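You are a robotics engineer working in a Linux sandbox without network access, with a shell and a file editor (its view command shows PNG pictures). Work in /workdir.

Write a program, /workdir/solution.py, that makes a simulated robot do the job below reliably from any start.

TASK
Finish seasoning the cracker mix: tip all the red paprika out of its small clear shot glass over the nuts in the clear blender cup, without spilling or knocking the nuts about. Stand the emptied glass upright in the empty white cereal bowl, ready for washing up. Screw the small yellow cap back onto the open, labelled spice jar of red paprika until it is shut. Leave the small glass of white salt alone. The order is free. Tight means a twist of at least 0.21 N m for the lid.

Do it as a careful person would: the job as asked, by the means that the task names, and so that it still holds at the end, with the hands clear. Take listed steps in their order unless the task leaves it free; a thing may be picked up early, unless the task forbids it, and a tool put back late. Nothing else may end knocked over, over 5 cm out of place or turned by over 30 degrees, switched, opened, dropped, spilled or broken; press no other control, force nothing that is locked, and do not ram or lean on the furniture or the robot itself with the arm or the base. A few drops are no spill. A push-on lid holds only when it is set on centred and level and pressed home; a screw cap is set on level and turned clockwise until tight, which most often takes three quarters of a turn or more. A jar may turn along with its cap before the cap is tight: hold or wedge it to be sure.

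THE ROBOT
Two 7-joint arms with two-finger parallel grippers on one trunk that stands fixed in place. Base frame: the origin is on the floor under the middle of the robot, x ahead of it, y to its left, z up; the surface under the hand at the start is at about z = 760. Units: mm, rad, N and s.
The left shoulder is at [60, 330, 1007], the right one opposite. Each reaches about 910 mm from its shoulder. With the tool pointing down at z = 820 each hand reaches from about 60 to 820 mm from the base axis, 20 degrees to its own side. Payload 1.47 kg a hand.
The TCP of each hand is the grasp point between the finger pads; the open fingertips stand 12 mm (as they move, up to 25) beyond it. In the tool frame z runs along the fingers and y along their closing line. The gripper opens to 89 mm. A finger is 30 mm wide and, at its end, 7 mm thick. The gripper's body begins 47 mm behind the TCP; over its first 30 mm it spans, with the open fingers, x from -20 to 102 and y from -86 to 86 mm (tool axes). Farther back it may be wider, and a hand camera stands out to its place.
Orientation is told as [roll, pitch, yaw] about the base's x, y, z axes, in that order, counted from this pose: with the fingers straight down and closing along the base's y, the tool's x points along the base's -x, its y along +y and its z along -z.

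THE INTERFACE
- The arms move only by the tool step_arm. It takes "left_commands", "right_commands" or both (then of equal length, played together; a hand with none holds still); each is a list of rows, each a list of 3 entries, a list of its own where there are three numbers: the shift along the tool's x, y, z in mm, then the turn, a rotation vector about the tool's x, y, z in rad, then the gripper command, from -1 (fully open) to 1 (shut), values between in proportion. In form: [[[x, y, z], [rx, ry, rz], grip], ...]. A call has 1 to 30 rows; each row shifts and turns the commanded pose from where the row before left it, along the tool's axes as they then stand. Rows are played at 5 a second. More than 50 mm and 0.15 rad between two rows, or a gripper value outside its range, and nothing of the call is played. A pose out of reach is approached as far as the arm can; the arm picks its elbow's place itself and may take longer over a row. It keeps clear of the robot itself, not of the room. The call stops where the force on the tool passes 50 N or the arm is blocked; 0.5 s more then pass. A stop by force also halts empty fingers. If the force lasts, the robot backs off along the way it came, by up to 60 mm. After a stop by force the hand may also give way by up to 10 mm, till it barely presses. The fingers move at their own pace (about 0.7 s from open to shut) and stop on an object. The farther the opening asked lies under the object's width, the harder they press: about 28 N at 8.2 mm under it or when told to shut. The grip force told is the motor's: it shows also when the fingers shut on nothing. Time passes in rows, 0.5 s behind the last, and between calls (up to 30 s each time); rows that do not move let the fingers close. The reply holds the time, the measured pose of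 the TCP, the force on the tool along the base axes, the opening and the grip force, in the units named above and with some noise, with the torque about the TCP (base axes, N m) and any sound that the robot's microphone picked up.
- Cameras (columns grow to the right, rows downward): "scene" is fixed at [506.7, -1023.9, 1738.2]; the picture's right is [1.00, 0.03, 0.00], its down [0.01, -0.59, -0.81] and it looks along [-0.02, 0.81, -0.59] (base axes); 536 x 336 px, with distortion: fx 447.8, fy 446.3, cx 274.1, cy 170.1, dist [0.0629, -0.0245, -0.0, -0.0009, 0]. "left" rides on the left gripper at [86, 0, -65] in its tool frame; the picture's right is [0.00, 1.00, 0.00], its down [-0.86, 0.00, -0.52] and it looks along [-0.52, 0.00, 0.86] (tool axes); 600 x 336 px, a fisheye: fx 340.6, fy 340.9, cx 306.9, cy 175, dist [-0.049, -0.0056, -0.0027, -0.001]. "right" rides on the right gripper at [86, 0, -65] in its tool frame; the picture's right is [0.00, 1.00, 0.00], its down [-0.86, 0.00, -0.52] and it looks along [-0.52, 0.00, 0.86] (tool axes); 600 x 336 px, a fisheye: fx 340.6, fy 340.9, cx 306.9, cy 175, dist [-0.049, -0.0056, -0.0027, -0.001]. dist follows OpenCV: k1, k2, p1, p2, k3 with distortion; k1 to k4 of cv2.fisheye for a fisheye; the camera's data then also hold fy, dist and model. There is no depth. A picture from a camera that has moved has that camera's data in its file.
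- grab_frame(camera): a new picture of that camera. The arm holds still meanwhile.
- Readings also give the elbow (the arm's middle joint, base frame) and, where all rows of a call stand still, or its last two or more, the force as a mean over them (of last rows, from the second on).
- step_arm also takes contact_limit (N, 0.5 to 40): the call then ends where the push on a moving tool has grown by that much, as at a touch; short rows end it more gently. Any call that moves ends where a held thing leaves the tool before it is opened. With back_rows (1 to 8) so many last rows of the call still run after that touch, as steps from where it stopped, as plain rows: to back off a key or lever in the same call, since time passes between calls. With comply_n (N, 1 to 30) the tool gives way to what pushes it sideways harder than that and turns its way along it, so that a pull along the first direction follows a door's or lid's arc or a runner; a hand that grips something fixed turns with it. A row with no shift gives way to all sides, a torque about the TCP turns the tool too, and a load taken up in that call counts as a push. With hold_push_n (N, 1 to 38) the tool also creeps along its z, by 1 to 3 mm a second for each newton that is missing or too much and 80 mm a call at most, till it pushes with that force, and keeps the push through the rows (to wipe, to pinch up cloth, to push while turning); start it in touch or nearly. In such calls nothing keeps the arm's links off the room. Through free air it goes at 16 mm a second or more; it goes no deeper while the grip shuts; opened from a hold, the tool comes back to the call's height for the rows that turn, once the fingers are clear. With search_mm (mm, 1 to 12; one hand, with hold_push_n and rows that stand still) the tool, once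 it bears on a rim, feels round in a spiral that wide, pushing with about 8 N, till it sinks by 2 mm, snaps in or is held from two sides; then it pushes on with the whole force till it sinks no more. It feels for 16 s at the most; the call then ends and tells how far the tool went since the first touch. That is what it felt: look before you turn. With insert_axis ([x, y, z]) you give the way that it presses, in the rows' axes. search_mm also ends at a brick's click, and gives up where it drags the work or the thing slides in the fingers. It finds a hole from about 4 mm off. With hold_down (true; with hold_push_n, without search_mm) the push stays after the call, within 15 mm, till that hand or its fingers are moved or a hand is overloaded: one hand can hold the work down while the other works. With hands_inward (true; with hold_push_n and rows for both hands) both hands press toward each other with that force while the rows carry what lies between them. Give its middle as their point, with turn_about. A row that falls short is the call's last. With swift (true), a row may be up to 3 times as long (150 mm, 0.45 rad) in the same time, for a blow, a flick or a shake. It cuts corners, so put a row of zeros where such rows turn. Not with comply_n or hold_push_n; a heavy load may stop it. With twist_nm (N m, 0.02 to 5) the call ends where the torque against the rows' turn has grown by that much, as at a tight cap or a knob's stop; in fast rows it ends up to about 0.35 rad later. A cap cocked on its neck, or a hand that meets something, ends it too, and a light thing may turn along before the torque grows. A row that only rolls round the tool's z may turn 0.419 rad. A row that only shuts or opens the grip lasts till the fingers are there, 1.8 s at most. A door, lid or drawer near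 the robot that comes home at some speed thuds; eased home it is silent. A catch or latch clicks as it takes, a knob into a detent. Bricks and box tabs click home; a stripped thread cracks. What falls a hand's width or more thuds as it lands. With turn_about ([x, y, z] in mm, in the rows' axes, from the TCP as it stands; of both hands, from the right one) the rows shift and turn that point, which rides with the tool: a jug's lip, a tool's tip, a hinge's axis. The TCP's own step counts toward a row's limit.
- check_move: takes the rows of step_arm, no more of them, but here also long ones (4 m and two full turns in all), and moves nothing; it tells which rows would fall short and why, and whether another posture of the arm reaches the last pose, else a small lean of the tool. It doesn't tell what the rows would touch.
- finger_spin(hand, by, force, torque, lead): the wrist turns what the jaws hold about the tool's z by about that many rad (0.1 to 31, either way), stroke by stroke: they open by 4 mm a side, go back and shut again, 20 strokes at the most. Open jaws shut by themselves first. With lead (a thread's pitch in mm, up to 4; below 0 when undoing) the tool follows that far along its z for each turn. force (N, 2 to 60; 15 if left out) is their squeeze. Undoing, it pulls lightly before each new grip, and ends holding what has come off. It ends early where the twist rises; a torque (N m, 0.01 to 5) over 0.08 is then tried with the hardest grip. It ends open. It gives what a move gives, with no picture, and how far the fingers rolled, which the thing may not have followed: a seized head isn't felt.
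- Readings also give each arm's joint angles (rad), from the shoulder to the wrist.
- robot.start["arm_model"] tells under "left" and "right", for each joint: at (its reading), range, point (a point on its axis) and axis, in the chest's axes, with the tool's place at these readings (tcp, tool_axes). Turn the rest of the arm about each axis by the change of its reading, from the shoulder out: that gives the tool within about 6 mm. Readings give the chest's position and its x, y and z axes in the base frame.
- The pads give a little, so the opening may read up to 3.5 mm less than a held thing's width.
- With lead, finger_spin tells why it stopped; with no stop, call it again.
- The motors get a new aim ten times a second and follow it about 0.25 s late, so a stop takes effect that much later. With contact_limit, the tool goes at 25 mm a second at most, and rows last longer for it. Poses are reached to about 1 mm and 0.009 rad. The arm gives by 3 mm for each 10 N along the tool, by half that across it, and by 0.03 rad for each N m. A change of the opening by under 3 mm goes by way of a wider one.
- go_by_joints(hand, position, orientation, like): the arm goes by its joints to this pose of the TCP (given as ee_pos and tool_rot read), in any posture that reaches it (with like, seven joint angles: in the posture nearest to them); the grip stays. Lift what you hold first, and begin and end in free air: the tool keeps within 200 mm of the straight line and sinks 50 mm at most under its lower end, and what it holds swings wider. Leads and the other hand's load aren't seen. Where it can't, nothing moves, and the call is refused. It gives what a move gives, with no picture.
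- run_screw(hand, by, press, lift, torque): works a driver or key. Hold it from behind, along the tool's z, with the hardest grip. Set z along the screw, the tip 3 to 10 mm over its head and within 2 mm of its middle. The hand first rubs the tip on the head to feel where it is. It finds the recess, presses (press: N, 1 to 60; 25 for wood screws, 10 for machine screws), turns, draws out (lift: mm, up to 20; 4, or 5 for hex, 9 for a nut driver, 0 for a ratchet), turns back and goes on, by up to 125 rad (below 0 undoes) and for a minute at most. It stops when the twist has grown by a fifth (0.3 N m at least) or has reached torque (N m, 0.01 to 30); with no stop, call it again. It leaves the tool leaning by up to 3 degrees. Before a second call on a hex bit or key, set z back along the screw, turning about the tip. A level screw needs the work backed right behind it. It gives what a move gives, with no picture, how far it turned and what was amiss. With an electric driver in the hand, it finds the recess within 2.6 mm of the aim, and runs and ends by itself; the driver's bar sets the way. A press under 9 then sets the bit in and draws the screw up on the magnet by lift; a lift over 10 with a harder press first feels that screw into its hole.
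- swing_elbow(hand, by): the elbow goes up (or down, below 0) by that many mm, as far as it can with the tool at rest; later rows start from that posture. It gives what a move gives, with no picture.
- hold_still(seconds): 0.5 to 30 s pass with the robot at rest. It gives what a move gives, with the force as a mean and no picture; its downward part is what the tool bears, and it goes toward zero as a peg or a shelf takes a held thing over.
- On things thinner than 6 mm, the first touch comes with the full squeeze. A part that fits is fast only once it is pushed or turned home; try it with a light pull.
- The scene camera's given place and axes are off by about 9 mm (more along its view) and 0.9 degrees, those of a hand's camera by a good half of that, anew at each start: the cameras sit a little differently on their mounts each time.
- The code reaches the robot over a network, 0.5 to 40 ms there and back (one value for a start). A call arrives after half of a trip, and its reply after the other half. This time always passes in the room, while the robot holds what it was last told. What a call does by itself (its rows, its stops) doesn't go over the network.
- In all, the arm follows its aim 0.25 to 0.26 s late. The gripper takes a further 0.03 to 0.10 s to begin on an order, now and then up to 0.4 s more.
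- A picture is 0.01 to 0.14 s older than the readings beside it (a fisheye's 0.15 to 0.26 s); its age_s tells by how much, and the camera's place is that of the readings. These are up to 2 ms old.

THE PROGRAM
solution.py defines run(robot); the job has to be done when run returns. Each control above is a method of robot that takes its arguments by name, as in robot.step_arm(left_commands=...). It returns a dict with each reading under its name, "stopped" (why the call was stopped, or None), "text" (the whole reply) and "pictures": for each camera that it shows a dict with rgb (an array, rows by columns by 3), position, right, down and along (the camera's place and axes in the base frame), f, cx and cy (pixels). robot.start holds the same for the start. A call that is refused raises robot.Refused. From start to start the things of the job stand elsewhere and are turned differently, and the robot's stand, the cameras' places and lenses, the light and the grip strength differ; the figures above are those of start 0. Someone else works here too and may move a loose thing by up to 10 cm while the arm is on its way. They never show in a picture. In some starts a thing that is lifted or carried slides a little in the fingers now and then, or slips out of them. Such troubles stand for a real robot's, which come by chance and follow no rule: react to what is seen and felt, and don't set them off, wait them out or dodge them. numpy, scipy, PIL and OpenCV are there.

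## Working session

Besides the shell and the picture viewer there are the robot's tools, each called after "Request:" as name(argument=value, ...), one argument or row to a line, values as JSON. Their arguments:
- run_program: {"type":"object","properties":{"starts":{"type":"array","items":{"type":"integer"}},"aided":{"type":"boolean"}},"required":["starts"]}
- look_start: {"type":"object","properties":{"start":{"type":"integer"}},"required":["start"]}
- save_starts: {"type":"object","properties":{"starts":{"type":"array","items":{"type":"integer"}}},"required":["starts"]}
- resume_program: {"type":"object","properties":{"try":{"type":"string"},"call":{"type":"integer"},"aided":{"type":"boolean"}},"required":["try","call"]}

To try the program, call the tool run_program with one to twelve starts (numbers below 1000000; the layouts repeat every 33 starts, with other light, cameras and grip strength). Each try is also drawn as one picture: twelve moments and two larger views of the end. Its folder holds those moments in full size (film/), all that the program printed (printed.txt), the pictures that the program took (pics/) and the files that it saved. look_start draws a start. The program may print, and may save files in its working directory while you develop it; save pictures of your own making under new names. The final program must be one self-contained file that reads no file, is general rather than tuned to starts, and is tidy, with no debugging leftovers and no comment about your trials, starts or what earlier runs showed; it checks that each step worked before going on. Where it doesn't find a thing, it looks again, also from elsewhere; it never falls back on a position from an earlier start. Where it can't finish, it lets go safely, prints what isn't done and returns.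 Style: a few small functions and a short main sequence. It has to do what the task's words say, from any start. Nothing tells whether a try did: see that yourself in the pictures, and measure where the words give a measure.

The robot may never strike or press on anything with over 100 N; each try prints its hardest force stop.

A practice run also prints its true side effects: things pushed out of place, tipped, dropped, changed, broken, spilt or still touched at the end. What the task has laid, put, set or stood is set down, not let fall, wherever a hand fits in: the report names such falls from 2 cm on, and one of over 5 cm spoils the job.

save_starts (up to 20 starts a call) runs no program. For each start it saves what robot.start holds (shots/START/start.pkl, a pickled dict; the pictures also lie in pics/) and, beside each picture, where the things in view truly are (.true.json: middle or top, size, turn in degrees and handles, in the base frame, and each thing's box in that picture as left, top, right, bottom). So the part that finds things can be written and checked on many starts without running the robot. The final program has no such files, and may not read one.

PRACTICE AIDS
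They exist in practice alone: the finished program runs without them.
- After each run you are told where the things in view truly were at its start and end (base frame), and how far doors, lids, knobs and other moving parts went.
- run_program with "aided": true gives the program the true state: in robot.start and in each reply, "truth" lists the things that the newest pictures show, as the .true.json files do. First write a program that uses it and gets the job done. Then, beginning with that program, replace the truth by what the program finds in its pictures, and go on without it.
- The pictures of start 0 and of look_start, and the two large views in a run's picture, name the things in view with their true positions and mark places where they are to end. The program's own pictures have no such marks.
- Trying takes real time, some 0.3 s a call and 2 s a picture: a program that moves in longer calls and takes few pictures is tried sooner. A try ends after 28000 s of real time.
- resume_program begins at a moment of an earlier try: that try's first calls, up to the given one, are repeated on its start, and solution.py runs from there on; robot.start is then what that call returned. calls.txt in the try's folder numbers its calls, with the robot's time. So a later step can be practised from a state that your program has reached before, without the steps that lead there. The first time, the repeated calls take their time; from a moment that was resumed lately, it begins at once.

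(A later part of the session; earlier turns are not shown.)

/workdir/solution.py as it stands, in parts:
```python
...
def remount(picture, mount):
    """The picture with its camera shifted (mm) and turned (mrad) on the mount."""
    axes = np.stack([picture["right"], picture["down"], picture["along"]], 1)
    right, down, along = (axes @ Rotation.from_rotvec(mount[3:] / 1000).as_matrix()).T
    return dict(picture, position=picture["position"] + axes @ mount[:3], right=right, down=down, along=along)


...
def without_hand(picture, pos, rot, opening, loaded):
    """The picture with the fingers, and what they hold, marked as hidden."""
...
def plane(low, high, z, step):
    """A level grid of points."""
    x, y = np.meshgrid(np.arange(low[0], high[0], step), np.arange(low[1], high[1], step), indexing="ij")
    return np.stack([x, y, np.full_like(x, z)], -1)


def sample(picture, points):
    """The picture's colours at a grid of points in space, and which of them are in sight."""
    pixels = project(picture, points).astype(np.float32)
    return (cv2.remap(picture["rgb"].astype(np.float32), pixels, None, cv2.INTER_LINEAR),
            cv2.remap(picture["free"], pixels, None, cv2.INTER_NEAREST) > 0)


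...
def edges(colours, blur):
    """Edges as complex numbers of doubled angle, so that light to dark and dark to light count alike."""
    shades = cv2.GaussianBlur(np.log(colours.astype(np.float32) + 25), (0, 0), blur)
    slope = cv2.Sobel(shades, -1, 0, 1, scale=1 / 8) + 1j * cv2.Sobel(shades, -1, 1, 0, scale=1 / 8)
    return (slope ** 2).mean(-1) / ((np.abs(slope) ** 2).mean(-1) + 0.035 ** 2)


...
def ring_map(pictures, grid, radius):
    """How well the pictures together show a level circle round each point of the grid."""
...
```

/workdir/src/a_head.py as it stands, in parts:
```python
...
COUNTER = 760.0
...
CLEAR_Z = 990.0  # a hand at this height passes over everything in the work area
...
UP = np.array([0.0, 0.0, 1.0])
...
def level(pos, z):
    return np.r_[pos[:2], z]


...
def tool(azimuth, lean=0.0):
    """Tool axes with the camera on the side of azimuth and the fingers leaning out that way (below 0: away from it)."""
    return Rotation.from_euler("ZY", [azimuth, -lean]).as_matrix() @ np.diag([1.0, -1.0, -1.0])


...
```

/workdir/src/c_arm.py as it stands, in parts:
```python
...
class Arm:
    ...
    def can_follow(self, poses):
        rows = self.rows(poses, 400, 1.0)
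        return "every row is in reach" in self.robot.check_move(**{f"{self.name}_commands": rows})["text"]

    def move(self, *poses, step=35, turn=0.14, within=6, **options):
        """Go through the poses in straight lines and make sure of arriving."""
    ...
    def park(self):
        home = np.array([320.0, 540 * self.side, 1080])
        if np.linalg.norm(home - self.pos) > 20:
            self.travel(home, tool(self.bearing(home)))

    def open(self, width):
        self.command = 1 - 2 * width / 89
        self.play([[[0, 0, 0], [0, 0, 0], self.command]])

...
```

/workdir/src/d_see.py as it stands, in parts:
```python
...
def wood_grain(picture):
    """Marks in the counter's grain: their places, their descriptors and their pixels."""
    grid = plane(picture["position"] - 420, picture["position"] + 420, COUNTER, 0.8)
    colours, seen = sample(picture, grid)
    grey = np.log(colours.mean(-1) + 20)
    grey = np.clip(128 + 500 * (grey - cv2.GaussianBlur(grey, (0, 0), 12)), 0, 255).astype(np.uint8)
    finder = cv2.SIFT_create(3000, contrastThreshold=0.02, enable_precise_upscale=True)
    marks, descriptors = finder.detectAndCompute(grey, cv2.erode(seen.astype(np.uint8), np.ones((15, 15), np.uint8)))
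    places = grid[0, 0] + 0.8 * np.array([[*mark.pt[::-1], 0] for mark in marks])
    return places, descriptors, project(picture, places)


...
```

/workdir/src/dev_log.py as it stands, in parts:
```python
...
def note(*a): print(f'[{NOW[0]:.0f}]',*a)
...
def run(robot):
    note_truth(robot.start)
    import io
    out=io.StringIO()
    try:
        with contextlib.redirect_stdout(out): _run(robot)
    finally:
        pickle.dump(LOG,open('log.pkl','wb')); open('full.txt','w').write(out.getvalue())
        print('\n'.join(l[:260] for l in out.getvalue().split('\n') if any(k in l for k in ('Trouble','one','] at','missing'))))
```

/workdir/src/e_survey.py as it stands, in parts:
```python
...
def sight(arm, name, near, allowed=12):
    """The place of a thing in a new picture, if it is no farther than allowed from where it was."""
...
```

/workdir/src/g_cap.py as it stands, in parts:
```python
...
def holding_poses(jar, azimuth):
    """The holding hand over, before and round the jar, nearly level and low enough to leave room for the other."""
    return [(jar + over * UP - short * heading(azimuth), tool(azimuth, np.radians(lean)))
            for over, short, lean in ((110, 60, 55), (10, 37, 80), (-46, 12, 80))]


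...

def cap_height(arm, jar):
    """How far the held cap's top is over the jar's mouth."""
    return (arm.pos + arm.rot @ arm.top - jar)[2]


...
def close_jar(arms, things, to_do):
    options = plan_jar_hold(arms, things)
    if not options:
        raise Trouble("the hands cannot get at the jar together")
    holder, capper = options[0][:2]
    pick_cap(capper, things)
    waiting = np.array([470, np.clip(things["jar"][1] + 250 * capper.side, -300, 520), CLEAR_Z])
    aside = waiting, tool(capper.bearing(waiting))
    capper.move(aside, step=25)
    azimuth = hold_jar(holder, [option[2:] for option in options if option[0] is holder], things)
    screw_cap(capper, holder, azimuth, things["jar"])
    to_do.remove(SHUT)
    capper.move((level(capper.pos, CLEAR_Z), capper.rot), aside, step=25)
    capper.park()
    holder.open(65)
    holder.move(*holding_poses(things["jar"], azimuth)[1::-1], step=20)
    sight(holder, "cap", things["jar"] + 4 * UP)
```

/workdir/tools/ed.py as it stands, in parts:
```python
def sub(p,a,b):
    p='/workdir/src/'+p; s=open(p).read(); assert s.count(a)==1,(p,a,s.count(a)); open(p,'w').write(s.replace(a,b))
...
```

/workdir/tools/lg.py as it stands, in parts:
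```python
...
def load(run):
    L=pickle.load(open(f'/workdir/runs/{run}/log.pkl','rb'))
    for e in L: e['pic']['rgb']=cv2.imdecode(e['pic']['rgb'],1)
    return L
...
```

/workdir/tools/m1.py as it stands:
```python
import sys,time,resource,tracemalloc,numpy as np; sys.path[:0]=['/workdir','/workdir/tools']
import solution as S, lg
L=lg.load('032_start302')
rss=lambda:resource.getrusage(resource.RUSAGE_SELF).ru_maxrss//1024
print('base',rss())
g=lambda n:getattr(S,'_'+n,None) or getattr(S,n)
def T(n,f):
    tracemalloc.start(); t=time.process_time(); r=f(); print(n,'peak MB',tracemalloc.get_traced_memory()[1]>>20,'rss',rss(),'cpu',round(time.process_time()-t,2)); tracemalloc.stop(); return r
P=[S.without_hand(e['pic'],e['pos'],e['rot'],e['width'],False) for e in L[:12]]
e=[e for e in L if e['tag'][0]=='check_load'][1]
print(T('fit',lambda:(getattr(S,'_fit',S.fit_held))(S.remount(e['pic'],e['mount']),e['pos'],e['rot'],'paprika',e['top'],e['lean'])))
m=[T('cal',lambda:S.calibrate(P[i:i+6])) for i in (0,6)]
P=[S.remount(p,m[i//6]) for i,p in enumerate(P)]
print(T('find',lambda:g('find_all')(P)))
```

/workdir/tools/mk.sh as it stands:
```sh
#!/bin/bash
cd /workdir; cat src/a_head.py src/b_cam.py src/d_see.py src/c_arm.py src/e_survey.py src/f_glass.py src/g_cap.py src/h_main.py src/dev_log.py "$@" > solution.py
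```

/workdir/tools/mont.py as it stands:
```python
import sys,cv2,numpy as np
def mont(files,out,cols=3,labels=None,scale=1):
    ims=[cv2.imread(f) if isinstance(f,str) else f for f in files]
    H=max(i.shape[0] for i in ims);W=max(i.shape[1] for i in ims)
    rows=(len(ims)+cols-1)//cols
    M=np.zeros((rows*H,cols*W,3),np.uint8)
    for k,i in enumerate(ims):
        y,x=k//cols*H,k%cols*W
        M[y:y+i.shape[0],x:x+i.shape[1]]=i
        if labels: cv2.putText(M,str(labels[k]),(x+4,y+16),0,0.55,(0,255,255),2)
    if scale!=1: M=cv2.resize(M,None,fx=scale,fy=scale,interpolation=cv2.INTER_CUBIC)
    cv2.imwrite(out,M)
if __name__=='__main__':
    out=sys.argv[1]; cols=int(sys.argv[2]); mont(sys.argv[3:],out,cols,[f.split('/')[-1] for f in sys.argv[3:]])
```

View /workdir/runs/032_start215/film.png

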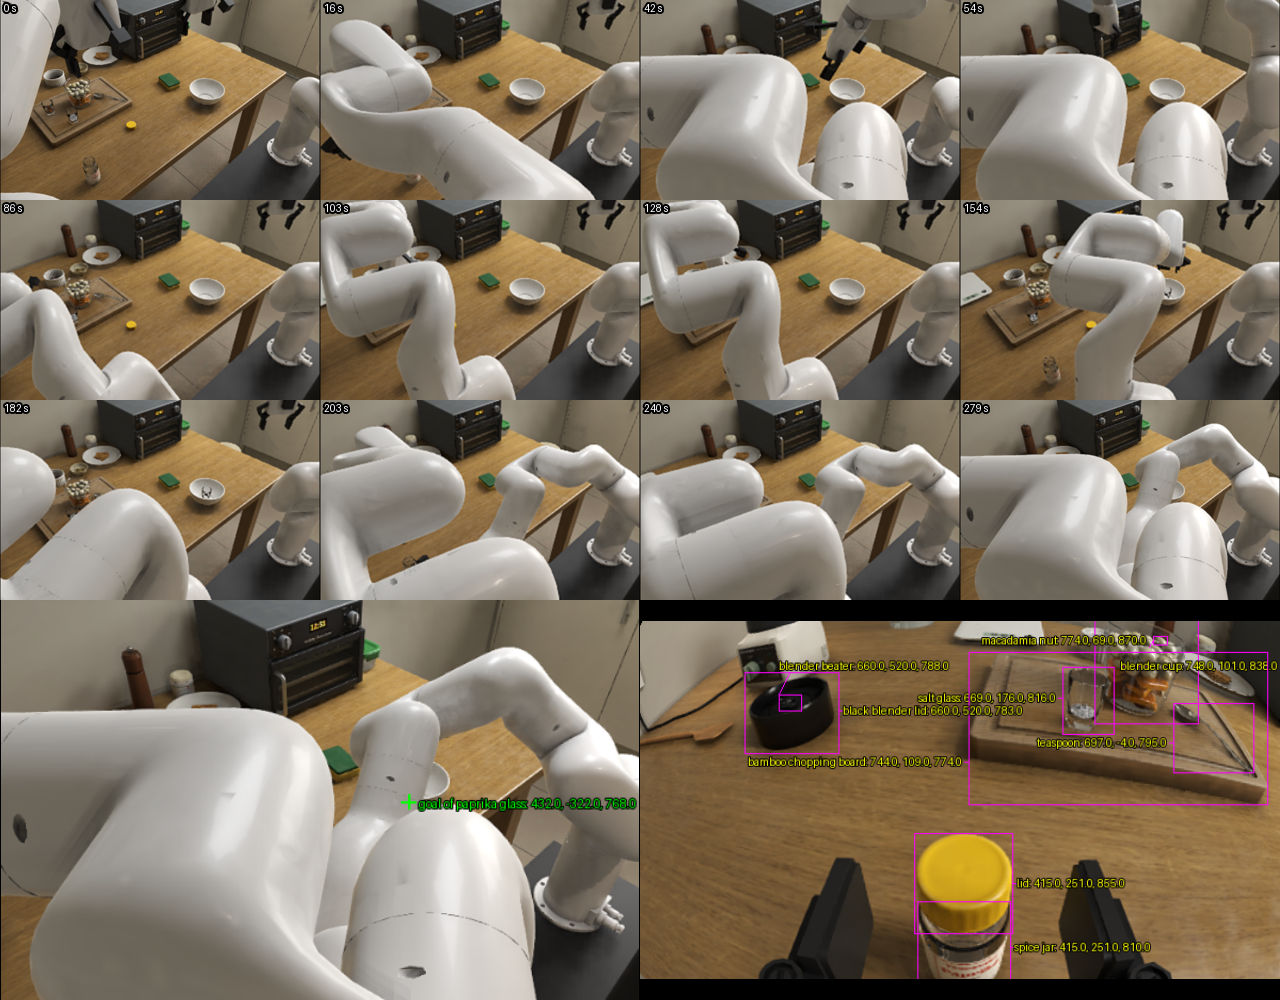

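```bash
cd /workdir && python3 - <<'E'
import sys; sys.path.insert(0,'tools')
from ed import *
sub('d_see.py','picture["position"] - 420, picture["position"] + 420, COUNTER, 0.8)','picture["position"] - 330, picture["position"] + 330, COUNTER, 1.0)')
sub('d_see.py','grid[0, 0] + 0.8 * np.array','grid[0, 0] + np.array')
sub('g_cap.py','''    capper.park()
    holder.open(65)
    holder.move(*holding_poses(things["jar"], azimuth)[1::-1], step=20)
    sight(holder, "cap", things["jar"] + 4 * UP)
''','''    release_jar(holder, things["jar"], azimuth)
''')
sub('g_cap.py','''def cap_height(''','''def release_jar(arm, jar, azimuth):
    """Let go and leave the way the hand came, or straight up where the other arm is in that way; see that the cap is on."""
    arm.open(65)
    back = holding_poses(jar, azimuth)[1::-1]
    up = [(jar + 35 * UP, tool(azimuth, 1.2)), (level(jar, CLEAR_Z), tool(azimuth, 0.7))]
    note("way out", arm.can_follow(back), arm.can_follow(up))
    arm.move(*(back if arm.can_follow(back) else up), step=20)
    sight(arm, "cap", jar + 4 * UP)


def cap_height(''')
E
sed -i "s/'missing'))/'missing','way out'))/" src/dev_log.py; bash tools/mk.sh; python3 tools/m1.py | head -6; python3 tools/mock.py 17 | tail -2
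```

```text
base 135
fit peak MB 16 rss 160 cpu 0.31
(array([10.5 ,  0.  ,  0.51]), np.float64(0.9432644219302146))
cal peak MB 60 rss 267 cpu 5.76
cal peak MB 60 rss 271 cpu 5.71
find peak MB 166 rss 337 cpu 10.82
[107] way out True True
Done
```

Request:
run_program(
  starts=[215,308,301,310,311,312,313,314,315,316],
  aided=true,
)

```text
start 215: the program ran to its end; ended at 421 s after 262 calls; force stops 0; side effects: none; picture: runs/033_start215/film.png
truly, at the start (base frame, mm): paprika glass middle [773.0, 221.0, 816.0], turned 93.0 degrees; blender cup middle [748.0, 101.0, 838.0], turned -90.0 degrees; bowl top [432.0, -322.0, 768.0], turned 14.0 degrees; spice jar middle [415.0, 250.0, 810.0], turned -70.0 degrees; cereal bowl middle [432.0, -322.0, 794.0], turned 14.0 degrees
truly, at the end (base frame, mm): paprika glass middle [429.0, -323.0, 796.0], turned 93.0 degrees; blender cup middle [748.0, 101.0, 838.0], turned -90.0 degrees; bowl top [432.0, -322.0, 768.0], turned 14.0 degrees; spice jar middle [415.0, 250.0, 810.0], turned -70.0 degrees; cereal bowl middle [432.0, -322.0, 794.0], turned 14.0 degrees; blender beater middle [660.0, 520.0, 788.0], turned to -0.0 degrees (shut 0.0, open 360.0)
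truly, parts that move: blender beater turns from 0 (shut) to 360 (open) degrees: -0 at the start, -0 to -0 on the way, -0 at the end; dehydrator heat dial turns from 0 (shut) to 300 (open) degrees: 0 at the start, 0 to 0 on the way, 0 at the end
Trouble: the cap slipped out of the fingers
[179] at ['close_jar:837', 'pick_cap:726', 'take:479', 'check_load:485'] []
[235] missing {'paprika': 0.13}
Trouble: the left arm was stopped: stopped in row 4 (left hand): the force on the tool changed by as much as was asked; the commanded pose now lies on the row's line, as far along as the tool got
[255] at ['close_jar:837', 'pick_cap:725', 'move:421'] ["left joints allow a turn about the tool's z of: [2.618, -4.712]", "stopped in row 4 (left hand): the force on the tool changed by as much as was asked; the commanded pose now lies on the row's line, as f
[311] missing {'paprika': 0.14}
Trouble: the left arm was stopped: stopped in row 4 (left hand): the force on the tool changed by as much as was asked; the commanded pose now lies on the row's line, as far along as the tool got
[336] at ['close_jar:837', 'pick_cap:725', 'move:421'] ["left joints allow a turn about the tool's z of: [1.745, -5.585]", "stopped in row 4 (left hand): the force on the tool changed by as much as was asked; the commanded pose now lies on the row's line, as f
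[393] missing {'paprika': 0.13}
Trouble: the left arm was stopped: stopped in row 4 (left hand): the force on the tool changed by as much as was asked; the commanded pose now lies on the row's line, as far along as the tool got
[416] at ['close_jar:837', 'pick_cap:725', 'move:421'] ["left joints allow a turn about the tool's z of: [2.618, -4.712]", "stopped in row 4 (left hand): the force on the tool changed by as much as was asked; the commanded pose now lies on the row's line, as f
Not done: screw the cap tight

start 308: the program ran to its end; ended at 271 s after 182 calls; force stops 0; side effects: none; picture: runs/033_start308/film.png
truly, at the start (base frame, mm): paprika glass middle [719.0, 285.0, 816.0], turned 102.0 degrees; blender cup middle [648.0, 151.0, 838.0], turned -90.0 degrees; bowl top [315.0, -261.0, 768.0], turned 19.0 degrees; spice jar middle [257.0, 224.0, 810.0], turned -121.0 degrees; cereal bowl middle [315.0, -261.0, 794.0], turned 19.0 degrees; lid middle [420.0, 70.0, 769.0], turned -90.0 degrees
truly, at the end (base frame, mm): paprika glass middle [312.0, -262.0, 796.0], turned 58.0 degrees; blender cup middle [648.0, 151.0, 838.0], turned -90.0 degrees; bowl top [315.0, -261.0, 768.0], turned 19.0 degrees; spice jar middle [257.0, 223.0, 810.0], turned -122.0 degrees; salt glass middle [569.0, 226.0, 816.0], turned -90.0 degrees; lid middle [257.0, 223.0, 855.0], turned 103.0 degrees; macadamia nut middle [653.0, 186.0, 864.0], turned 174.0 degrees; macadamia nut middle [672.0, 181.0, 861.0], turned -33.0 degrees; macadamia nut middle [671.0, 157.0, 868.0], turned -2.0 degrees; macadamia nut middle [653.0, 134.0, 862.0], turned 26.0 degrees; macadamia nut middle [672.0, 140.0, 868.0], turned -2.0 degrees; blender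 beater middle [560.0, 570.0, 788.0], turned to -0.0 degrees (shut 0.0, open 360.0); black blender lid middle [560.0, 570.0, 783.0], turned -70.0 degrees; bamboo chopping board middle [644.0, 159.0, 774.0], turned -90.0 degrees; cereal bowl middle [315.0, -261.0, 794.0], turned 19.0 degrees; teaspoon middle [597.0, 46.0, 795.0], turned 36.0 degrees
truly, parts that move: blender beater turns from 0 (shut) to 360 (open) degrees: -0 at the start, -0 to -0 on the way, -0 at the end; dehydrator heat dial turns from 0 (shut) to 300 (open) degrees: 0 at the start, 0 to 0 on the way, 0 at the end; blender switch turns from 0 (shut) to 60 (open) degrees: 0 at the start, 0 to 0 on the way, 0 at the end; pulse button slides from 0 (shut) to 3 (open) mm: -0 at the start, -0 to -0 on the way, -0 at the end
[262] way out True True
Done

start 301: the program ran to its end; ended at 283 s after 181 calls; force stops 0; side effects: none; picture: runs/033_start301/film.png
truly, at the start (base frame, mm): paprika glass middle [835.0, 145.0, 816.0], turned -15.0 degrees; blender cup middle [748.0, 51.0, 838.0], turned -90.0 degrees; bowl top [389.0, -234.0, 768.0], turned -39.0 degrees; spice jar middle [487.0, 257.0, 810.0], turned 2.0 degrees; cereal bowl middle [389.0, -234.0, 794.0], turned -39.0 degrees
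truly, at the end (base frame, mm): paprika glass middle [391.0, -231.0, 796.0], turned -28.0 degrees; blender cup middle [748.0, 51.0, 838.0], turned -90.0 degrees; bowl top [389.0, -234.0, 768.0], turned -39.0 degrees; spice jar middle [487.0, 257.0, 810.0], turned 1.0 degrees; lid middle [487.0, 257.0, 855.0], turned 90.0 degrees; cereal bowl middle [389.0, -234.0, 794.0], turned -39.0 degrees
truly, parts that move: blender beater turns from 0 (shut) to 360 (open) degrees: -0 at the start, -0 to -0 on the way, -0 at the end; pulse button slides from 0 (shut) to 3 (open) mm: -0 at the start, -0 to -0 on the way, -0 at the end; blender switch turns from 0 (shut) to 60 (open) degrees: 0 at the start, 0 to 0 on the way, 0 at the end
[217] search [-2.75  0.6  13.3 ] 5.174830137290769 None
[273] way out True True
Done

start 310: the program ran to its end; ended at 271 s after 179 calls; force stops 0; side effects: none; picture: runs/033_start310/film.png
truly, at the start (base frame, mm): paprika glass middle [716.0, -51.0, 816.0], turned -23.0 degrees; blender cup middle [648.0, 51.0, 838.0], turned -90.0 degrees; bowl top [336.0, -430.0, 768.0], turned 123.0 degrees; spice jar middle [362.0, 190.0, 810.0], turned 115.0 degrees; macadamia nut middle [618.0, 53.0, 867.0], turned 6.0 degrees; macadamia nut middle [624.0, 69.0, 865.0], turned 160.0 degrees; salt glass middle [569.0, 126.0, 816.0], turned -90.0 degrees; lid middle [420.0, -30.0, 769.0], turned -90.0 degrees; macadamia nut middle [636.0, 83.0, 861.0], turned 24.0 degrees; macadamia nut middle [641.0, 56.0, 860.0], turned 30.0 degrees; macadamia nut middle [653.0, 86.0, 864.0], turned 174.0 degrees; macadamia nut middle [638.0, 19.0, 862.0], turned 95.0 degrees; macadamia nut middle [658.0, 68.0, 861.0],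 turned 39.0 degrees; macadamia nut middle [652.0, 34.0, 862.0], turned 25.0 degrees; macadamia nut middle [654.0, 14.0, 871.0], turned 177.0 degrees; macadamia nut middle [671.0, 57.0, 868.0], turned -2.0 degrees
truly, at the end (base frame, mm): paprika glass middle [338.0, -429.0, 796.0], turned -8.0 degrees; blender cup middle [648.0, 51.0, 838.0], turned -90.0 degrees; bowl top [336.0, -430.0, 768.0], turned 123.0 degrees; spice jar middle [362.0, 190.0, 810.0], turned 115.0 degrees; cereal bowl middle [336.0, -430.0, 794.0], turned 123.0 degrees; blender beater middle [560.0, 470.0, 788.0], turned to -0.0 degrees (shut 0.0, open 360.0); black blender lid middle [560.0, 470.0, 783.0], turned -70.0 degrees; lid middle [362.0, 190.0, 855.0], turned 94.0 degrees; wooden spatula middle [520.0, 740.0, 766.0], turned -82.0 degrees; sponge middle [525.0, -335.0, 776.0]; pulse button middle [667.0, 584.0, 804.0], slid to -0.0 (shut 0.0, open 3.0); blender switch middle [659.0, 628.0, 804.0], turned to 0.0 degrees (shut 0.0, open 60.0)
truly, parts that move: blender beater turns from 0 (shut) to 360 (open) degrees: -0 at the start, -0 to -0 on the way, -0 at the end; pulse button slides from 0 (shut) to 3 (open) mm: -0 at the start, -0 to -0 on the way, -0 at the end; blender switch turns from 0 (shut) to 60 (open) degrees: 0 at the start, 0 to 0 on the way, 0 at the end; dehydrator door turns from 0 (shut) to 125 (open) degrees: 0 at the start, 0 to 0 on the way, 0 at the end
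[206] search [-0.65  1.35 13.2 ] 5.91624475066692 stopped in row 5 (left hand): it sank and bears again, or is held from two sides; the commanded pose is now the measured one
[263] way out True True
Done

start 311: the program ran to its end; ended at 273 s after 183 calls; force stops 0; side effects: none; picture: runs/033_start311/film.png
truly, at the start (base frame, mm): paprika glass middle [789.0, -81.0, 816.0], turned 81.0 degrees; blender cup middle [698.0, 51.0, 838.0], turned -90.0 degrees; bowl top [377.0, -179.0, 768.0], turned 124.0 degrees; spice jar middle [286.0, -2.0, 810.0], turned -105.0 degrees; cereal bowl middle [377.0, -179.0, 794.0], turned 124.0 degrees; salt glass middle [619.0, 126.0, 816.0], turned -90.0 degrees
truly, at the end (base frame, mm): paprika glass middle [372.0, -174.0, 796.0], turned 143.0 degrees; blender cup middle [698.0, 51.0, 838.0], turned -90.0 degrees; bowl top [377.0, -179.0, 768.0], turned 124.0 degrees; spice jar middle [286.0, -2.0, 810.0], turned -105.0 degrees; blender beater middle [610.0, 470.0, 788.0], turned to -0.0 degrees (shut 0.0, open 360.0); black blender lid middle [610.0, 470.0, 783.0], turned -70.0 degrees; sponge middle [575.0, -335.0, 776.0]; wooden spatula middle [570.0, 740.0, 766.0], turned -82.0 degrees
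truly, parts that move: blender beater turns from 0 (shut) to 360 (open) degrees: -0 at the start, -0 to -0 on the way, -0 at the end; dehydrator heat dial turns from 0 (shut) to 300 (open) degrees: 0 at the start, 0 to 0 on the way, 0 at the end
[263] way out True True
Done

start 312: the program ran to its end; ended at 274 s after 184 calls; force stops 0; side effects: none; picture: runs/033_start312/film.png
truly, at the start (base frame, mm): paprika glass middle [724.0, 218.0, 816.0], turned 18.0 degrees; blender cup middle [698.0, 101.0, 838.0], turned -90.0 degrees; bowl top [351.0, -280.0, 768.0], turned -127.0 degrees; spice jar middle [414.0, 186.0, 810.0], turned 116.0 degrees; lid middle [470.0, 20.0, 769.0], turned -90.0 degrees; macadamia nut middle [668.0, 103.0, 867.0], turned 6.0 degrees; salt glass middle [619.0, 176.0, 816.0], turned -90.0 degrees
truly, at the end (base frame, mm): paprika glass middle [353.0, -279.0, 796.0], turned 9.0 degrees; blender cup middle [698.0, 101.0, 838.0], turned -90.0 degrees; bowl top [351.0, -280.0, 768.0], turned -127.0 degrees; spice jar middle [414.0, 186.0, 810.0], turned 115.0 degrees; lid middle [414.0, 186.0, 855.0], turned 75.0 degrees; salt glass middle [619.0, 176.0, 816.0], turned -90.0 degrees; macadamia nut middle [674.0, 120.0, 865.0], turned 162.0 degrees; macadamia nut middle [686.0, 133.0, 860.0], turned 24.0 degrees; macadamia nut middle [668.0, 104.0, 866.0], turned 6.0 degrees; blender beater middle [610.0, 520.0, 788.0], turned to -0.0 degrees (shut 0.0, open 360.0); macadamia nut middle [703.0, 136.0, 864.0], turned 174.0 degrees; black blender lid middle [610.0, 520.0, 783.0], turned -70.0 degrees; macadamia nut middle [692.0, 123.0, 853.0], turned 10.0 degrees; macadamia nut middle [691.0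, 106.0, 860.0], turned 29.0 degrees; macadamia nut middle [708.0, 118.0, 860.0], turned 38.0 degrees; macadamia nut middle [710.0, 131.0, 850.0], turned -136.0 degrees
truly, parts that move: blender beater turns from 0 (shut) to 360 (open) degrees: -0 at the start, -0 to -0 on the way, -0 at the end; dehydrator heat dial turns from 0 (shut) to 300 (open) degrees: 0 at the start, 0 to 0 on the way, 0 at the end; pulse button slides from 0 (shut) to 3 (open) mm: -0 at the start, -0 to -0 on the way, -0 at the end; blender switch turns from 0 (shut) to 60 (open) degrees: 0 at the start, 0 to 0 on the way, 0 at the end
[265] way out True True
Done

start 313: the program ran to its end; ended at 273 s after 180 calls; force stops 0; side effects: none; picture: runs/033_start313/film.png
truly, at the start (base frame, mm): paprika glass middle [897.0, -48.0, 788.0], turned 126.0 degrees; blender cup middle [748.0, 51.0, 838.0], turned -90.0 degrees; bowl top [437.0, -351.0, 768.0], turned 124.0 degrees; spice jar middle [459.0, 268.0, 810.0], turned -107.0 degrees
truly, at the end (base frame, mm): paprika glass middle [435.0, -348.0, 796.0], turned 47.0 degrees; blender cup middle [748.0, 51.0, 838.0], turned -90.0 degrees; bowl top [437.0, -351.0, 768.0], turned 124.0 degrees; spice jar middle [459.0, 268.0, 810.0], turned -107.0 degrees; cereal bowl middle [437.0, -351.0, 794.0], turned 124.0 degrees; lid middle [459.0, 268.0, 855.0], turned 174.0 degrees
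truly, parts that move: blender beater turns from 0 (shut) to 360 (open) degrees: -0 at the start, -0 to -0 on the way, -0 at the end; pulse button slides from 0 (shut) to 3 (open) mm: -0 at the start, -0 to -0 on the way, -0 at the end; blender switch turns from 0 (shut) to 60 (open) degrees: 0 at the start, 0 to 0 on the way, 0 at the end
[263] way out True True
Done

start 314: the program ran to its end; ended at 274 s after 183 calls; force stops 0; side effects: none; picture: runs/033_start314/film.png
truly, at the start (base frame, mm): paprika glass middle [773.0, 221.0, 816.0], turned 93.0 degrees; blender cup middle [748.0, 101.0, 838.0], turned -90.0 degrees; bowl top [432.0, -322.0, 768.0], turned 14.0 degrees; spice jar middle [415.0, 250.0, 810.0], turned -70.0 degrees
truly, at the end (base frame, mm): paprika glass middle [433.0, -322.0, 796.0], turned 88.0 degrees; blender cup middle [748.0, 101.0, 838.0], turned -90.0 degrees; bowl top [432.0, -322.0, 768.0], turned 14.0 degrees; spice jar middle [415.0, 251.0, 810.0], turned -70.0 degrees; lid middle [415.0, 251.0, 855.0], turned 86.0 degrees; cereal bowl middle [432.0, -322.0, 794.0], turned 14.0 degrees; blender beater middle [660.0, 520.0, 788.0], turned to -0.0 degrees (shut 0.0, open 360.0)
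truly, parts that move: blender beater turns from 0 (shut) to 360 (open) degrees: -0 at the start, -0 to -0 on the way, -0 at the end; dehydrator heat dial turns from 0 (shut) to 300 (open) degrees: 0 at the start, 0 to 0 on the way, 0 at the end; blender switch turns from 0 (shut) to 60 (open) degrees: 0 at the start, 0 to 0 on the way, 0 at the end; pulse button slides from 0 (shut) to 3 (open) mm: -0 at the start, -0 to -0 on the way, -0 at the end
[265] way out False True
Done

start 315: the program ran to its end; ended at 278 s after 183 calls; force stops 0; side effects: none; picture: runs/033_start315/film.png
truly, at the start (base frame, mm): paprika glass middle [833.0, -21.0, 816.0], turned -72.0 degrees; blender cup middle [748.0, 101.0, 838.0], turned -90.0 degrees; bowl top [393.0, -133.0, 768.0], turned -9.0 degrees; spice jar middle [325.0, 258.0, 810.0], turned 179.0 degrees
truly, at the end (base frame, mm): paprika glass middle [394.0, -132.0, 796.0], turned -12.0 degrees; blender cup middle [748.0, 101.0, 838.0], turned -90.0 degrees; bowl top [393.0, -133.0, 768.0], turned -9.0 degrees; spice jar middle [326.0, 258.0, 810.0], turned 178.0 degrees; lid middle [326.0, 258.0, 855.0], turned -179.0 degrees; blender beater middle [660.0, 520.0, 788.0], turned to -0.0 degrees (shut 0.0, open 360.0)
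truly, parts that move: blender beater turns from 0 (shut) to 360 (open) degrees: -0 at the start, -0 to -0 on the way, -0 at the end; blender switch turns from 0 (shut) to 60 (open) degrees: 0 at the start, 0 to 0 on the way, 0 at the end; pulse button slides from 0 (shut) to 3 (open) mm: -0 at the start, -0 to -0 on the way, -0 at the end
[270] way out True True
Done

start 316: the program ran to its end; ended at 290 s after 185 calls; force stops 0; side effects: none; picture: runs/033_start316/film.png
truly, at the start (base frame, mm): paprika glass middle [761.0, -66.0, 816.0], turned 52.0 degrees; blender cup middle [698.0, 51.0, 838.0], turned -90.0 degrees; bowl top [403.0, -249.0, 768.0], turned 101.0 degrees; spice jar middle [311.0, 39.0, 810.0], turned 50.0 degrees; cereal bowl middle [403.0, -249.0, 794.0], turned 101.0 degrees; macadamia nut middle [668.0, 53.0, 867.0], turned 6.0 degrees
truly, at the end (base frame, mm): paprika glass middle [401.0, -243.0, 796.0], turned -36.0 degrees; blender cup middle [698.0, 51.0, 838.0], turned -90.0 degrees; bowl top [403.0, -249.0, 768.0], turned 101.0 degrees; spice jar middle [311.0, 39.0, 810.0], turned 49.0 degrees; blender beater middle [610.0, 470.0, 788.0], turned to -0.0 degrees (shut 0.0, open 360.0); cereal bowl middle [403.0, -249.0, 794.0], turned 101.0 degrees; black blender lid middle [610.0, 470.0, 783.0], turned -70.0 degrees; wooden spatula middle [570.0, 740.0, 766.0], turned -82.0 degrees; sponge middle [575.0, -335.0, 776.0]
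truly, parts that move: blender beater turns from 0 (shut) to 360 (open) degrees: -0 at the start, -0 to -0 on the way, -0 at the end
[220] search [-2.95  3.6  13.7 ] 5.82708046165169 None
[280] way out True True
Done
```

```bash
cd /workdir && sed -n '/pick_cap/,$p' runs/033_start215/full.txt | cut -c1-330 | grep -v "\] at \[" | sed -n 1,18p; python3 - <<'E'
import sys; sys.path.insert(0,'tools'); import lg
from mont import mont
L=lg.load('033_start215'); ii=[i for i,e in enumerate(L) if 'pick_cap' in e['tag']]
for i in ii: print(i,L[i]['truth']['cap'],L[i].get('place'),L[i]['pos'])
mont([L[i]['pic']['rgb'][...,::-1] for i in ii[2:6]],'view/a.png',2,ii[2:6])
E
```

```text
[165] #23 locate cap ['sight', 'pick_cap'] score 0.57 shift 1.1 err [0.5 0. ]
[169] #24 locate cap ['sight', 'pick_cap'] score 0.54 shift 0.5 err [0. 0.]
[178]    . tool 0 w 0.0 f 22.3 true [  15.54 -118.65  158.61] tilt 179
Trouble: the cap slipped out of the fingers
[179] [(array([517.5,  18.1, 927.9]), array(0.), array([ 0.55,  0.31,  0.05,  1.76, -0.01,  1.07,  0.01])), (array([ 320.3, -539.9, 1080.4]), array(88.8), array([-0.69, -0.49,  0.01,  2.18,  0.  ,  1.45, -0.01]))] {'paprika': ([429.0, -323.0, 796.0], 0), 'cup': ([748.0, 101.0, 838.0], 0), 'bowl': ([432.0, -322.0, 794], 0), 'jar'
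[180]    . tool 0 w 59.8 f 0.0 true [  15.66 -118.39  158.28] tilt 180
[235] missing {'paprika': 0.13}
[235] found {'cap': (0.74, [1.5, 3.5, 0.0]), 'bowl': (0.61, [2.0, 2.0, 0.0]), 'cup': (0.42, [4.0, -2.5, 0.0]), 'salt': (0.45, [0.5, 0.5, 0.0]), 'jar': (0.32, [1.0, 0.0, 0.0])}
[250] #38 locate cap ['sight', 'pick_cap'] score 0.62 shift 1.5 err [1.5 2. ]
[252] #39 locate cap ['sight', 'pick_cap'] score 0.62 shift 1.0 err [0.5 2. ]
Trouble: the left arm was stopped: stopped in row 4 (left hand): the force on the tool changed by as much as was asked; the commanded pose now lies on the row's line, as far along as the tool got
[255] [(array([601.6, 108.2, 806.5]), array(62.9), array([ 0.35,  0.56,  0.04,  1.75, -0.04,  0.81, -1.02])), (array([ 319.9, -540. , 1080. ]), array(88.8), array([-0.69, -0.49,  0.01,  2.18,  0.  ,  1.45, -0.  ]))] {'paprika': ([429.0, -323.0, 796.0], 0), 'cup': ([748.0, 101.0, 838.0], 0), 'bowl': ([432.0, -322.0, 794], 0), 'ja
[311] missing {'paprika': 0.14}
[311] found {'cap': (0.73, [1.5, 3.5, 0.0]), 'bowl': (0.66, [0.5, 2.0, 0.0]), 'cup': (0.38, [1.0, -1.0, 0.0]), 'salt': (0.43, [0.5, 0.5, 0.0]), 'jar': (0.33, [2.5, 0.0, 0.0])}
[329] #52 locate cap ['sight', 'pick_cap'] score 0.63 shift 1.0 err [1.5 2.5]
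[333] #53 locate cap ['sight', 'pick_cap'] score 0.63 shift 0.5 err [1.5 2. ]
Trouble: the left arm was stopped: stopped in row 4 (left hand): the force on the tool changed by as much as was asked; the commanded pose now lies on the row's line, as far along as the tool got
[336] [(array([598.2, 107. , 807.9]), array(62.3), array([ 0.36,  0.56,  0.03,  1.76, -0.02,  0.81, -1.9 ])), (array([ 320. , -539.6, 1079.6]), array(88.8), array([-0.69, -0.49,  0.01,  2.18,  0.01,  1.45, -0.  ]))] {'paprika': ([429.0, -323.0, 796.0], 0), 'cup': ([748.0, 101.0, 838.0], 0), 'bowl': ([432.0, -322.0, 794], 0), 'ja
23 {'name': 'lid', 'centre': [520.0, 20.0, 769.0], 'size': [39.0, 39.0, 18.0], 'yaw': -90.0, 'tilt': 0, 'foot_top_z': [760.0, 778.0], 'time': 164.8} [520.5  20.  778. ] [521.5  20.5 990.3]
24 {'name': 'lid', 'centre': [520.0, 20.0, 769.0], 'size': [39.0, 39.0, 18.0], 'yaw': -90.0, 'tilt': 0, 'foot_top_z': [760.0, 778.0], 'time': 168.9} [520.  20. 778.] [520.9  19.5 837.4]
25 {'name': 'lid', 'centre': [596.0, 107.0, 769.0], 'size': [39.0, 39.0, 18.0], 'yaw': 6.0, 'tilt': 180, 'foot_top_z': [760.0, 778.0], 'time': 178.6} None [517.5  18.1 927.9]
38 {'name': 'lid', 'centre': [596.0, 107.0, 769.0], 'size': [39.0, 39.0, 18.0], 'yaw': 6.0, 'tilt': 180, 'foot_top_z': [760.0, 778.0], 'time': 249.7} [597.5 109.  778. ] [597.5 110.  989.7]
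39 {'name': 'lid', 'centre': [596.0, 107.0, 769.0], 'size': [39.0, 39.0, 18.0], 'yaw': 6.0, 'tilt': 180, 'foot_top_z': [760.0, 778.0], 'time': 252.5} [596.5 109.  778. ] [597.5 110.1 838.6]
52 {'name': 'lid', 'centre': [596.0, 107.0, 769.0], 'size': [39.0, 39.0, 18.0], 'yaw': 6.0, 'tilt': 180, 'foot_top_z': [760.0, 778.0], 'time': 294.6} [597.5 109.5 778. ] [597.5 111.5 989.9]
53 {'name': 'lid', 'centre': [596.0, 107.0, 769.0], 'size': [39.0, 39.0, 18.0], 'yaw': 6.0, 'tilt': 180, 'foot_top_z': [760.0, 778.0], 'time': 333.2} [597.5 109.  778. ] [596.7 109.  838.7]
66 {'name': 'lid', 'centre': [596.0, 107.0, 769.0], 'size': [39.0, 39.0, 18.0], 'yaw': 6.0, 'tilt': 180, 'foot_top_z': [760.0, 778.0], 'time': 379.1} [597.5 109.  778. ] [597.9 112.3 990.8]
67 {'name': 'lid', 'centre': [596.0, 107.0, 769.0], 'size': [39.0, 39.0, 18.0], 'yaw': 6.0, 'tilt': 180, 'foot_top_z': [760.0, 778.0], 'time': 413.9} [596.5 109.  778. ] [597.5 109.4 837.6]
```

View /workdir/view/a.png

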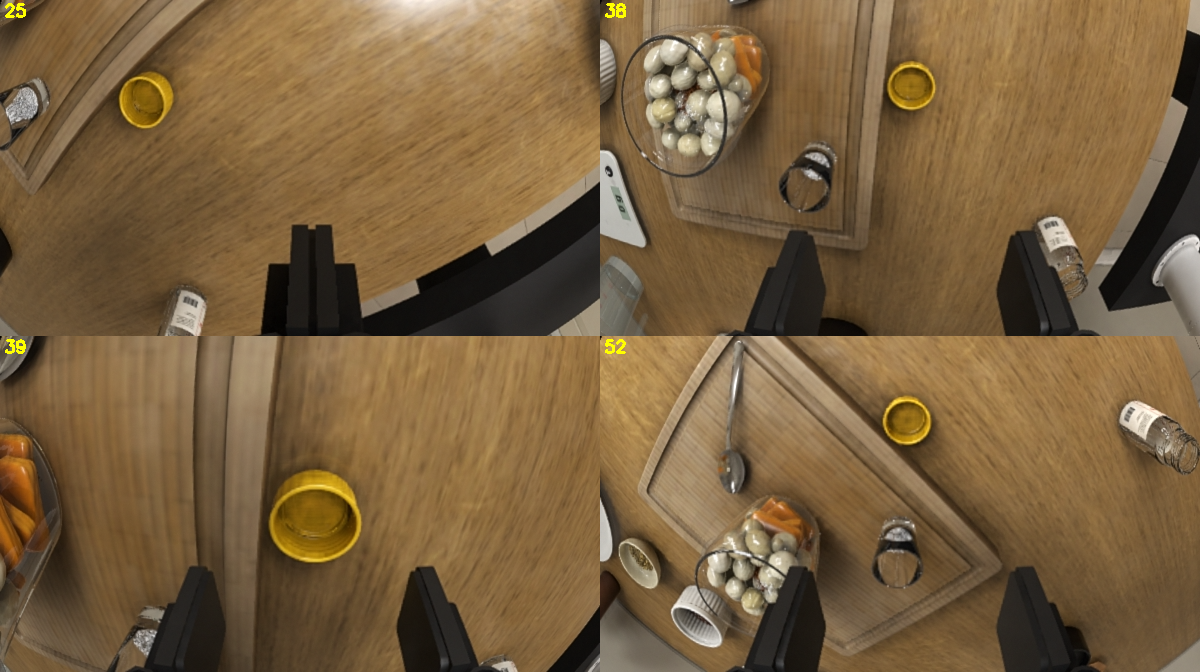

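```bash
cd /workdir && cat > tools/c4.py <<'E'
import sys,glob,numpy as np,cv2; sys.path[:0]=['/workdir','/workdir/tools']
import solution as S, lg
np.set_printoptions(suppress=True,precision=2,linewidth=220)
from multiprocessing import Pool
RR=[(r,h) for h in (0,-8,-12,-14,-16) for r in (12,14,15,16,17)]
def one(d):
    run=d.split('/')[-1]; o=[]
    try: L=lg.load(run)
    except Exception: return []
    for i,e in enumerate(L):
        if e.get('name')=='cap' and 'pick_cap' in e['tag'] and 'cap' in e['truth'] and e['mount'] is not None:
            p=S.without_hand(S.remount(e['pic'],e['mount']),e['pos'],e['rot'],e['width'],False); c=e['place']
            g=S.plane(c-26,c+26,c[2],0.5); m=np.linalg.norm(g-c,axis=-1)<1.6
            o.append([e['pos'][2]<900,e['truth']['cap']['tilt']>90]+[S.ring_map([p],g+h*S.UP,r)[m].max() for r,h in RR])
    return o
R=np.array(sum(Pool(2).map(one,sorted(glob.glob('/workdir/runs/02[0-7]*')+glob.glob('/workdir/runs/03[23]*'))),[]))
for near in (0,1):
    a,b=(R[(R[:,0]==near)&(R[:,1]==k),2:] for k in (0,1)); print('near',near,len(a),len(b))
    for j,rh in enumerate(RR):
        if b[:,j].min()-a[:,j].max()>0.03: print(rh,'upright',np.percentile(a[:,j],[50,100]),'flipped',np.sort(b[:,j]))
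E
python3 tools/c4.py
```

```text
near 0 68 6
(12, 0) upright [0.07 0.19] flipped [0.27 0.3  0.3  0.3  0.31 0.33]
(12, -8) upright [0.12 0.17] flipped [0.28 0.29 0.3  0.36 0.36 0.38]
(14, -8) upright [0.22 0.31] flipped [0.37 0.38 0.41 0.42 0.43 0.46]
(15, -8) upright [0.28 0.38] flipped [0.41 0.41 0.42 0.43 0.44 0.44]
(12, -12) upright [0.14 0.22] flipped [0.27 0.27 0.29 0.35 0.35 0.37]
(14, -12) upright [0.22 0.3 ] flipped [0.38 0.38 0.43 0.44 0.44 0.48]
(15, -12) upright [0.27 0.36] flipped [0.41 0.42 0.43 0.45 0.46 0.47]
(14, -14) upright [0.23 0.3 ] flipped [0.37 0.38 0.43 0.44 0.44 0.48]
(15, -14) upright [0.26 0.35] flipped [0.41 0.41 0.44 0.46 0.46 0.48]
(14, -16) upright [0.23 0.29] flipped [0.37 0.38 0.43 0.43 0.44 0.47]
(15, -16) upright [0.26 0.34] flipped [0.41 0.41 0.44 0.46 0.46 0.49]
near 1 68 6
(12, -8) upright [0.18 0.21] flipped [0.29 0.3  0.31 0.36 0.37 0.38]
(14, -8) upright [0.23 0.28] flipped [0.37 0.38 0.38 0.4  0.4  0.4 ]
(15, -8) upright [0.25 0.32] flipped [0.36 0.37 0.37 0.38 0.39 0.4 ]
(12, -12) upright [0.19 0.23] flipped [0.31 0.32 0.33 0.38 0.4  0.42]
(14, -12) upright [0.22 0.26] flipped [0.37 0.39 0.4  0.42 0.42 0.42]
(15, -12) upright [0.22 0.28] flipped [0.38 0.38 0.38 0.39 0.39 0.4 ]
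(16, -12) upright [0.21 0.29] flipped [0.35 0.35 0.36 0.36 0.37 0.37]
(17, -12) upright [0.18 0.28] flipped [0.32 0.33 0.33 0.33 0.34 0.35]
(12, -14) upright [0.18 0.23] flipped [0.31 0.32 0.33 0.38 0.4  0.41]
(14, -14) upright [0.2  0.25] flipped [0.36 0.39 0.39 0.4  0.41 0.42]
(15, -14) upright [0.18 0.25] flipped [0.36 0.38 0.38 0.38 0.39 0.4 ]
(16, -14) upright [0.16 0.24] flipped [0.32 0.34 0.34 0.35 0.35 0.35]
(17, -14) upright [0.15 0.22] flipped [0.3  0.3  0.31 0.31 0.31 0.32]
(12, -16) upright [0.18 0.22] flipped [0.3  0.32 0.33 0.37 0.4  0.41]
(14, -16) upright [0.16 0.22] flipped [0.34 0.35 0.37 0.37 0.37 0.4 ]
(15, -16) upright [0.13 0.21] flipped [0.3  0.33 0.34 0.35 0.37 0.37]
(16, -16) upright [0.12 0.19] flipped [0.27 0.3  0.31 0.33 0.34 0.34]
(17, -16) upright [0.17 0.2 ] flipped [0.3  0.31 0.32 0.32 0.32 0.33]
```

```bash
cd /workdir && cat > tools/c4.py <<'E'
import sys,glob,numpy as np,cv2; sys.path[:0]=['/workdir','/workdir/tools']
import solution as S, lg, raw
np.set_printoptions(suppress=True,precision=3,linewidth=220)
from multiprocessing import Pool
def f(p,c):
    o=[]
    for h,step,bl in((10,.5,.8),(10,.5,1.5),(9,1,.8),(10,1,.8)):
        g=S.plane(c-h,c+h+.01,c[2],step); o.append(np.abs(S.edges(S.sample(p,g)[0],bl)).mean())
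    return o
def one(d):
    run=d.split('/')[-1]; o=[]
    try: L=lg.load(run)
    except Exception: return []
    for i,e in enumerate(L):
        if e.get('name')=='cap' and 'pick_cap' in e['tag'] and 'cap' in e['truth'] and e['mount'] is not None:
            p=S.without_hand(S.remount(e['pic'],e['mount']),e['pos'],e['rot'],e['width'],False)
            o.append([e['pos'][2]<900,e['truth']['cap']['tilt']>90]+f(p,e['place']))
    return o
R=np.array(sum(Pool(2).map(one,sorted(glob.glob('/workdir/runs/02[0-7]*')+glob.glob('/workdir/runs/03[23]*'))),[]))
for near in (0,1):
    a,b=(R[(R[:,0]==near)&(R[:,1]==k),2:] for k in (0,1)); print('near',near,len(a),len(b))
    for j in range(a.shape[1]): print(j,'upright',np.percentile(a[:,j],[50,90,100]),'flipped',np.sort(b[:,j]))
E
python3 tools/c4.py
```

```text
near 0 68 6
0 upright [0.021 0.085 0.1  ] flipped [0.231 0.237 0.245 0.264 0.266 0.269]
1 upright [0.014 0.07  0.084] flipped [0.171 0.207 0.212 0.214 0.22  0.229]
2 upright [0.04  0.163 0.182] flipped [0.266 0.296 0.313 0.315 0.335 0.341]
3 upright [0.039 0.168 0.192] flipped [0.298 0.34  0.362 0.368 0.374 0.384]
near 1 68 6
0 upright [0.03  0.042 0.071] flipped [0.298 0.323 0.35  0.409 0.412 0.415]
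1 upright [0.025 0.032 0.057] flipped [0.204 0.21  0.27  0.349 0.351 0.351]
2 upright [0.08  0.101 0.137] flipped [0.318 0.331 0.429 0.542 0.546 0.547]
3 upright [0.08  0.101 0.143] flipped [0.335 0.353 0.433 0.553 0.556 0.56 ]
```

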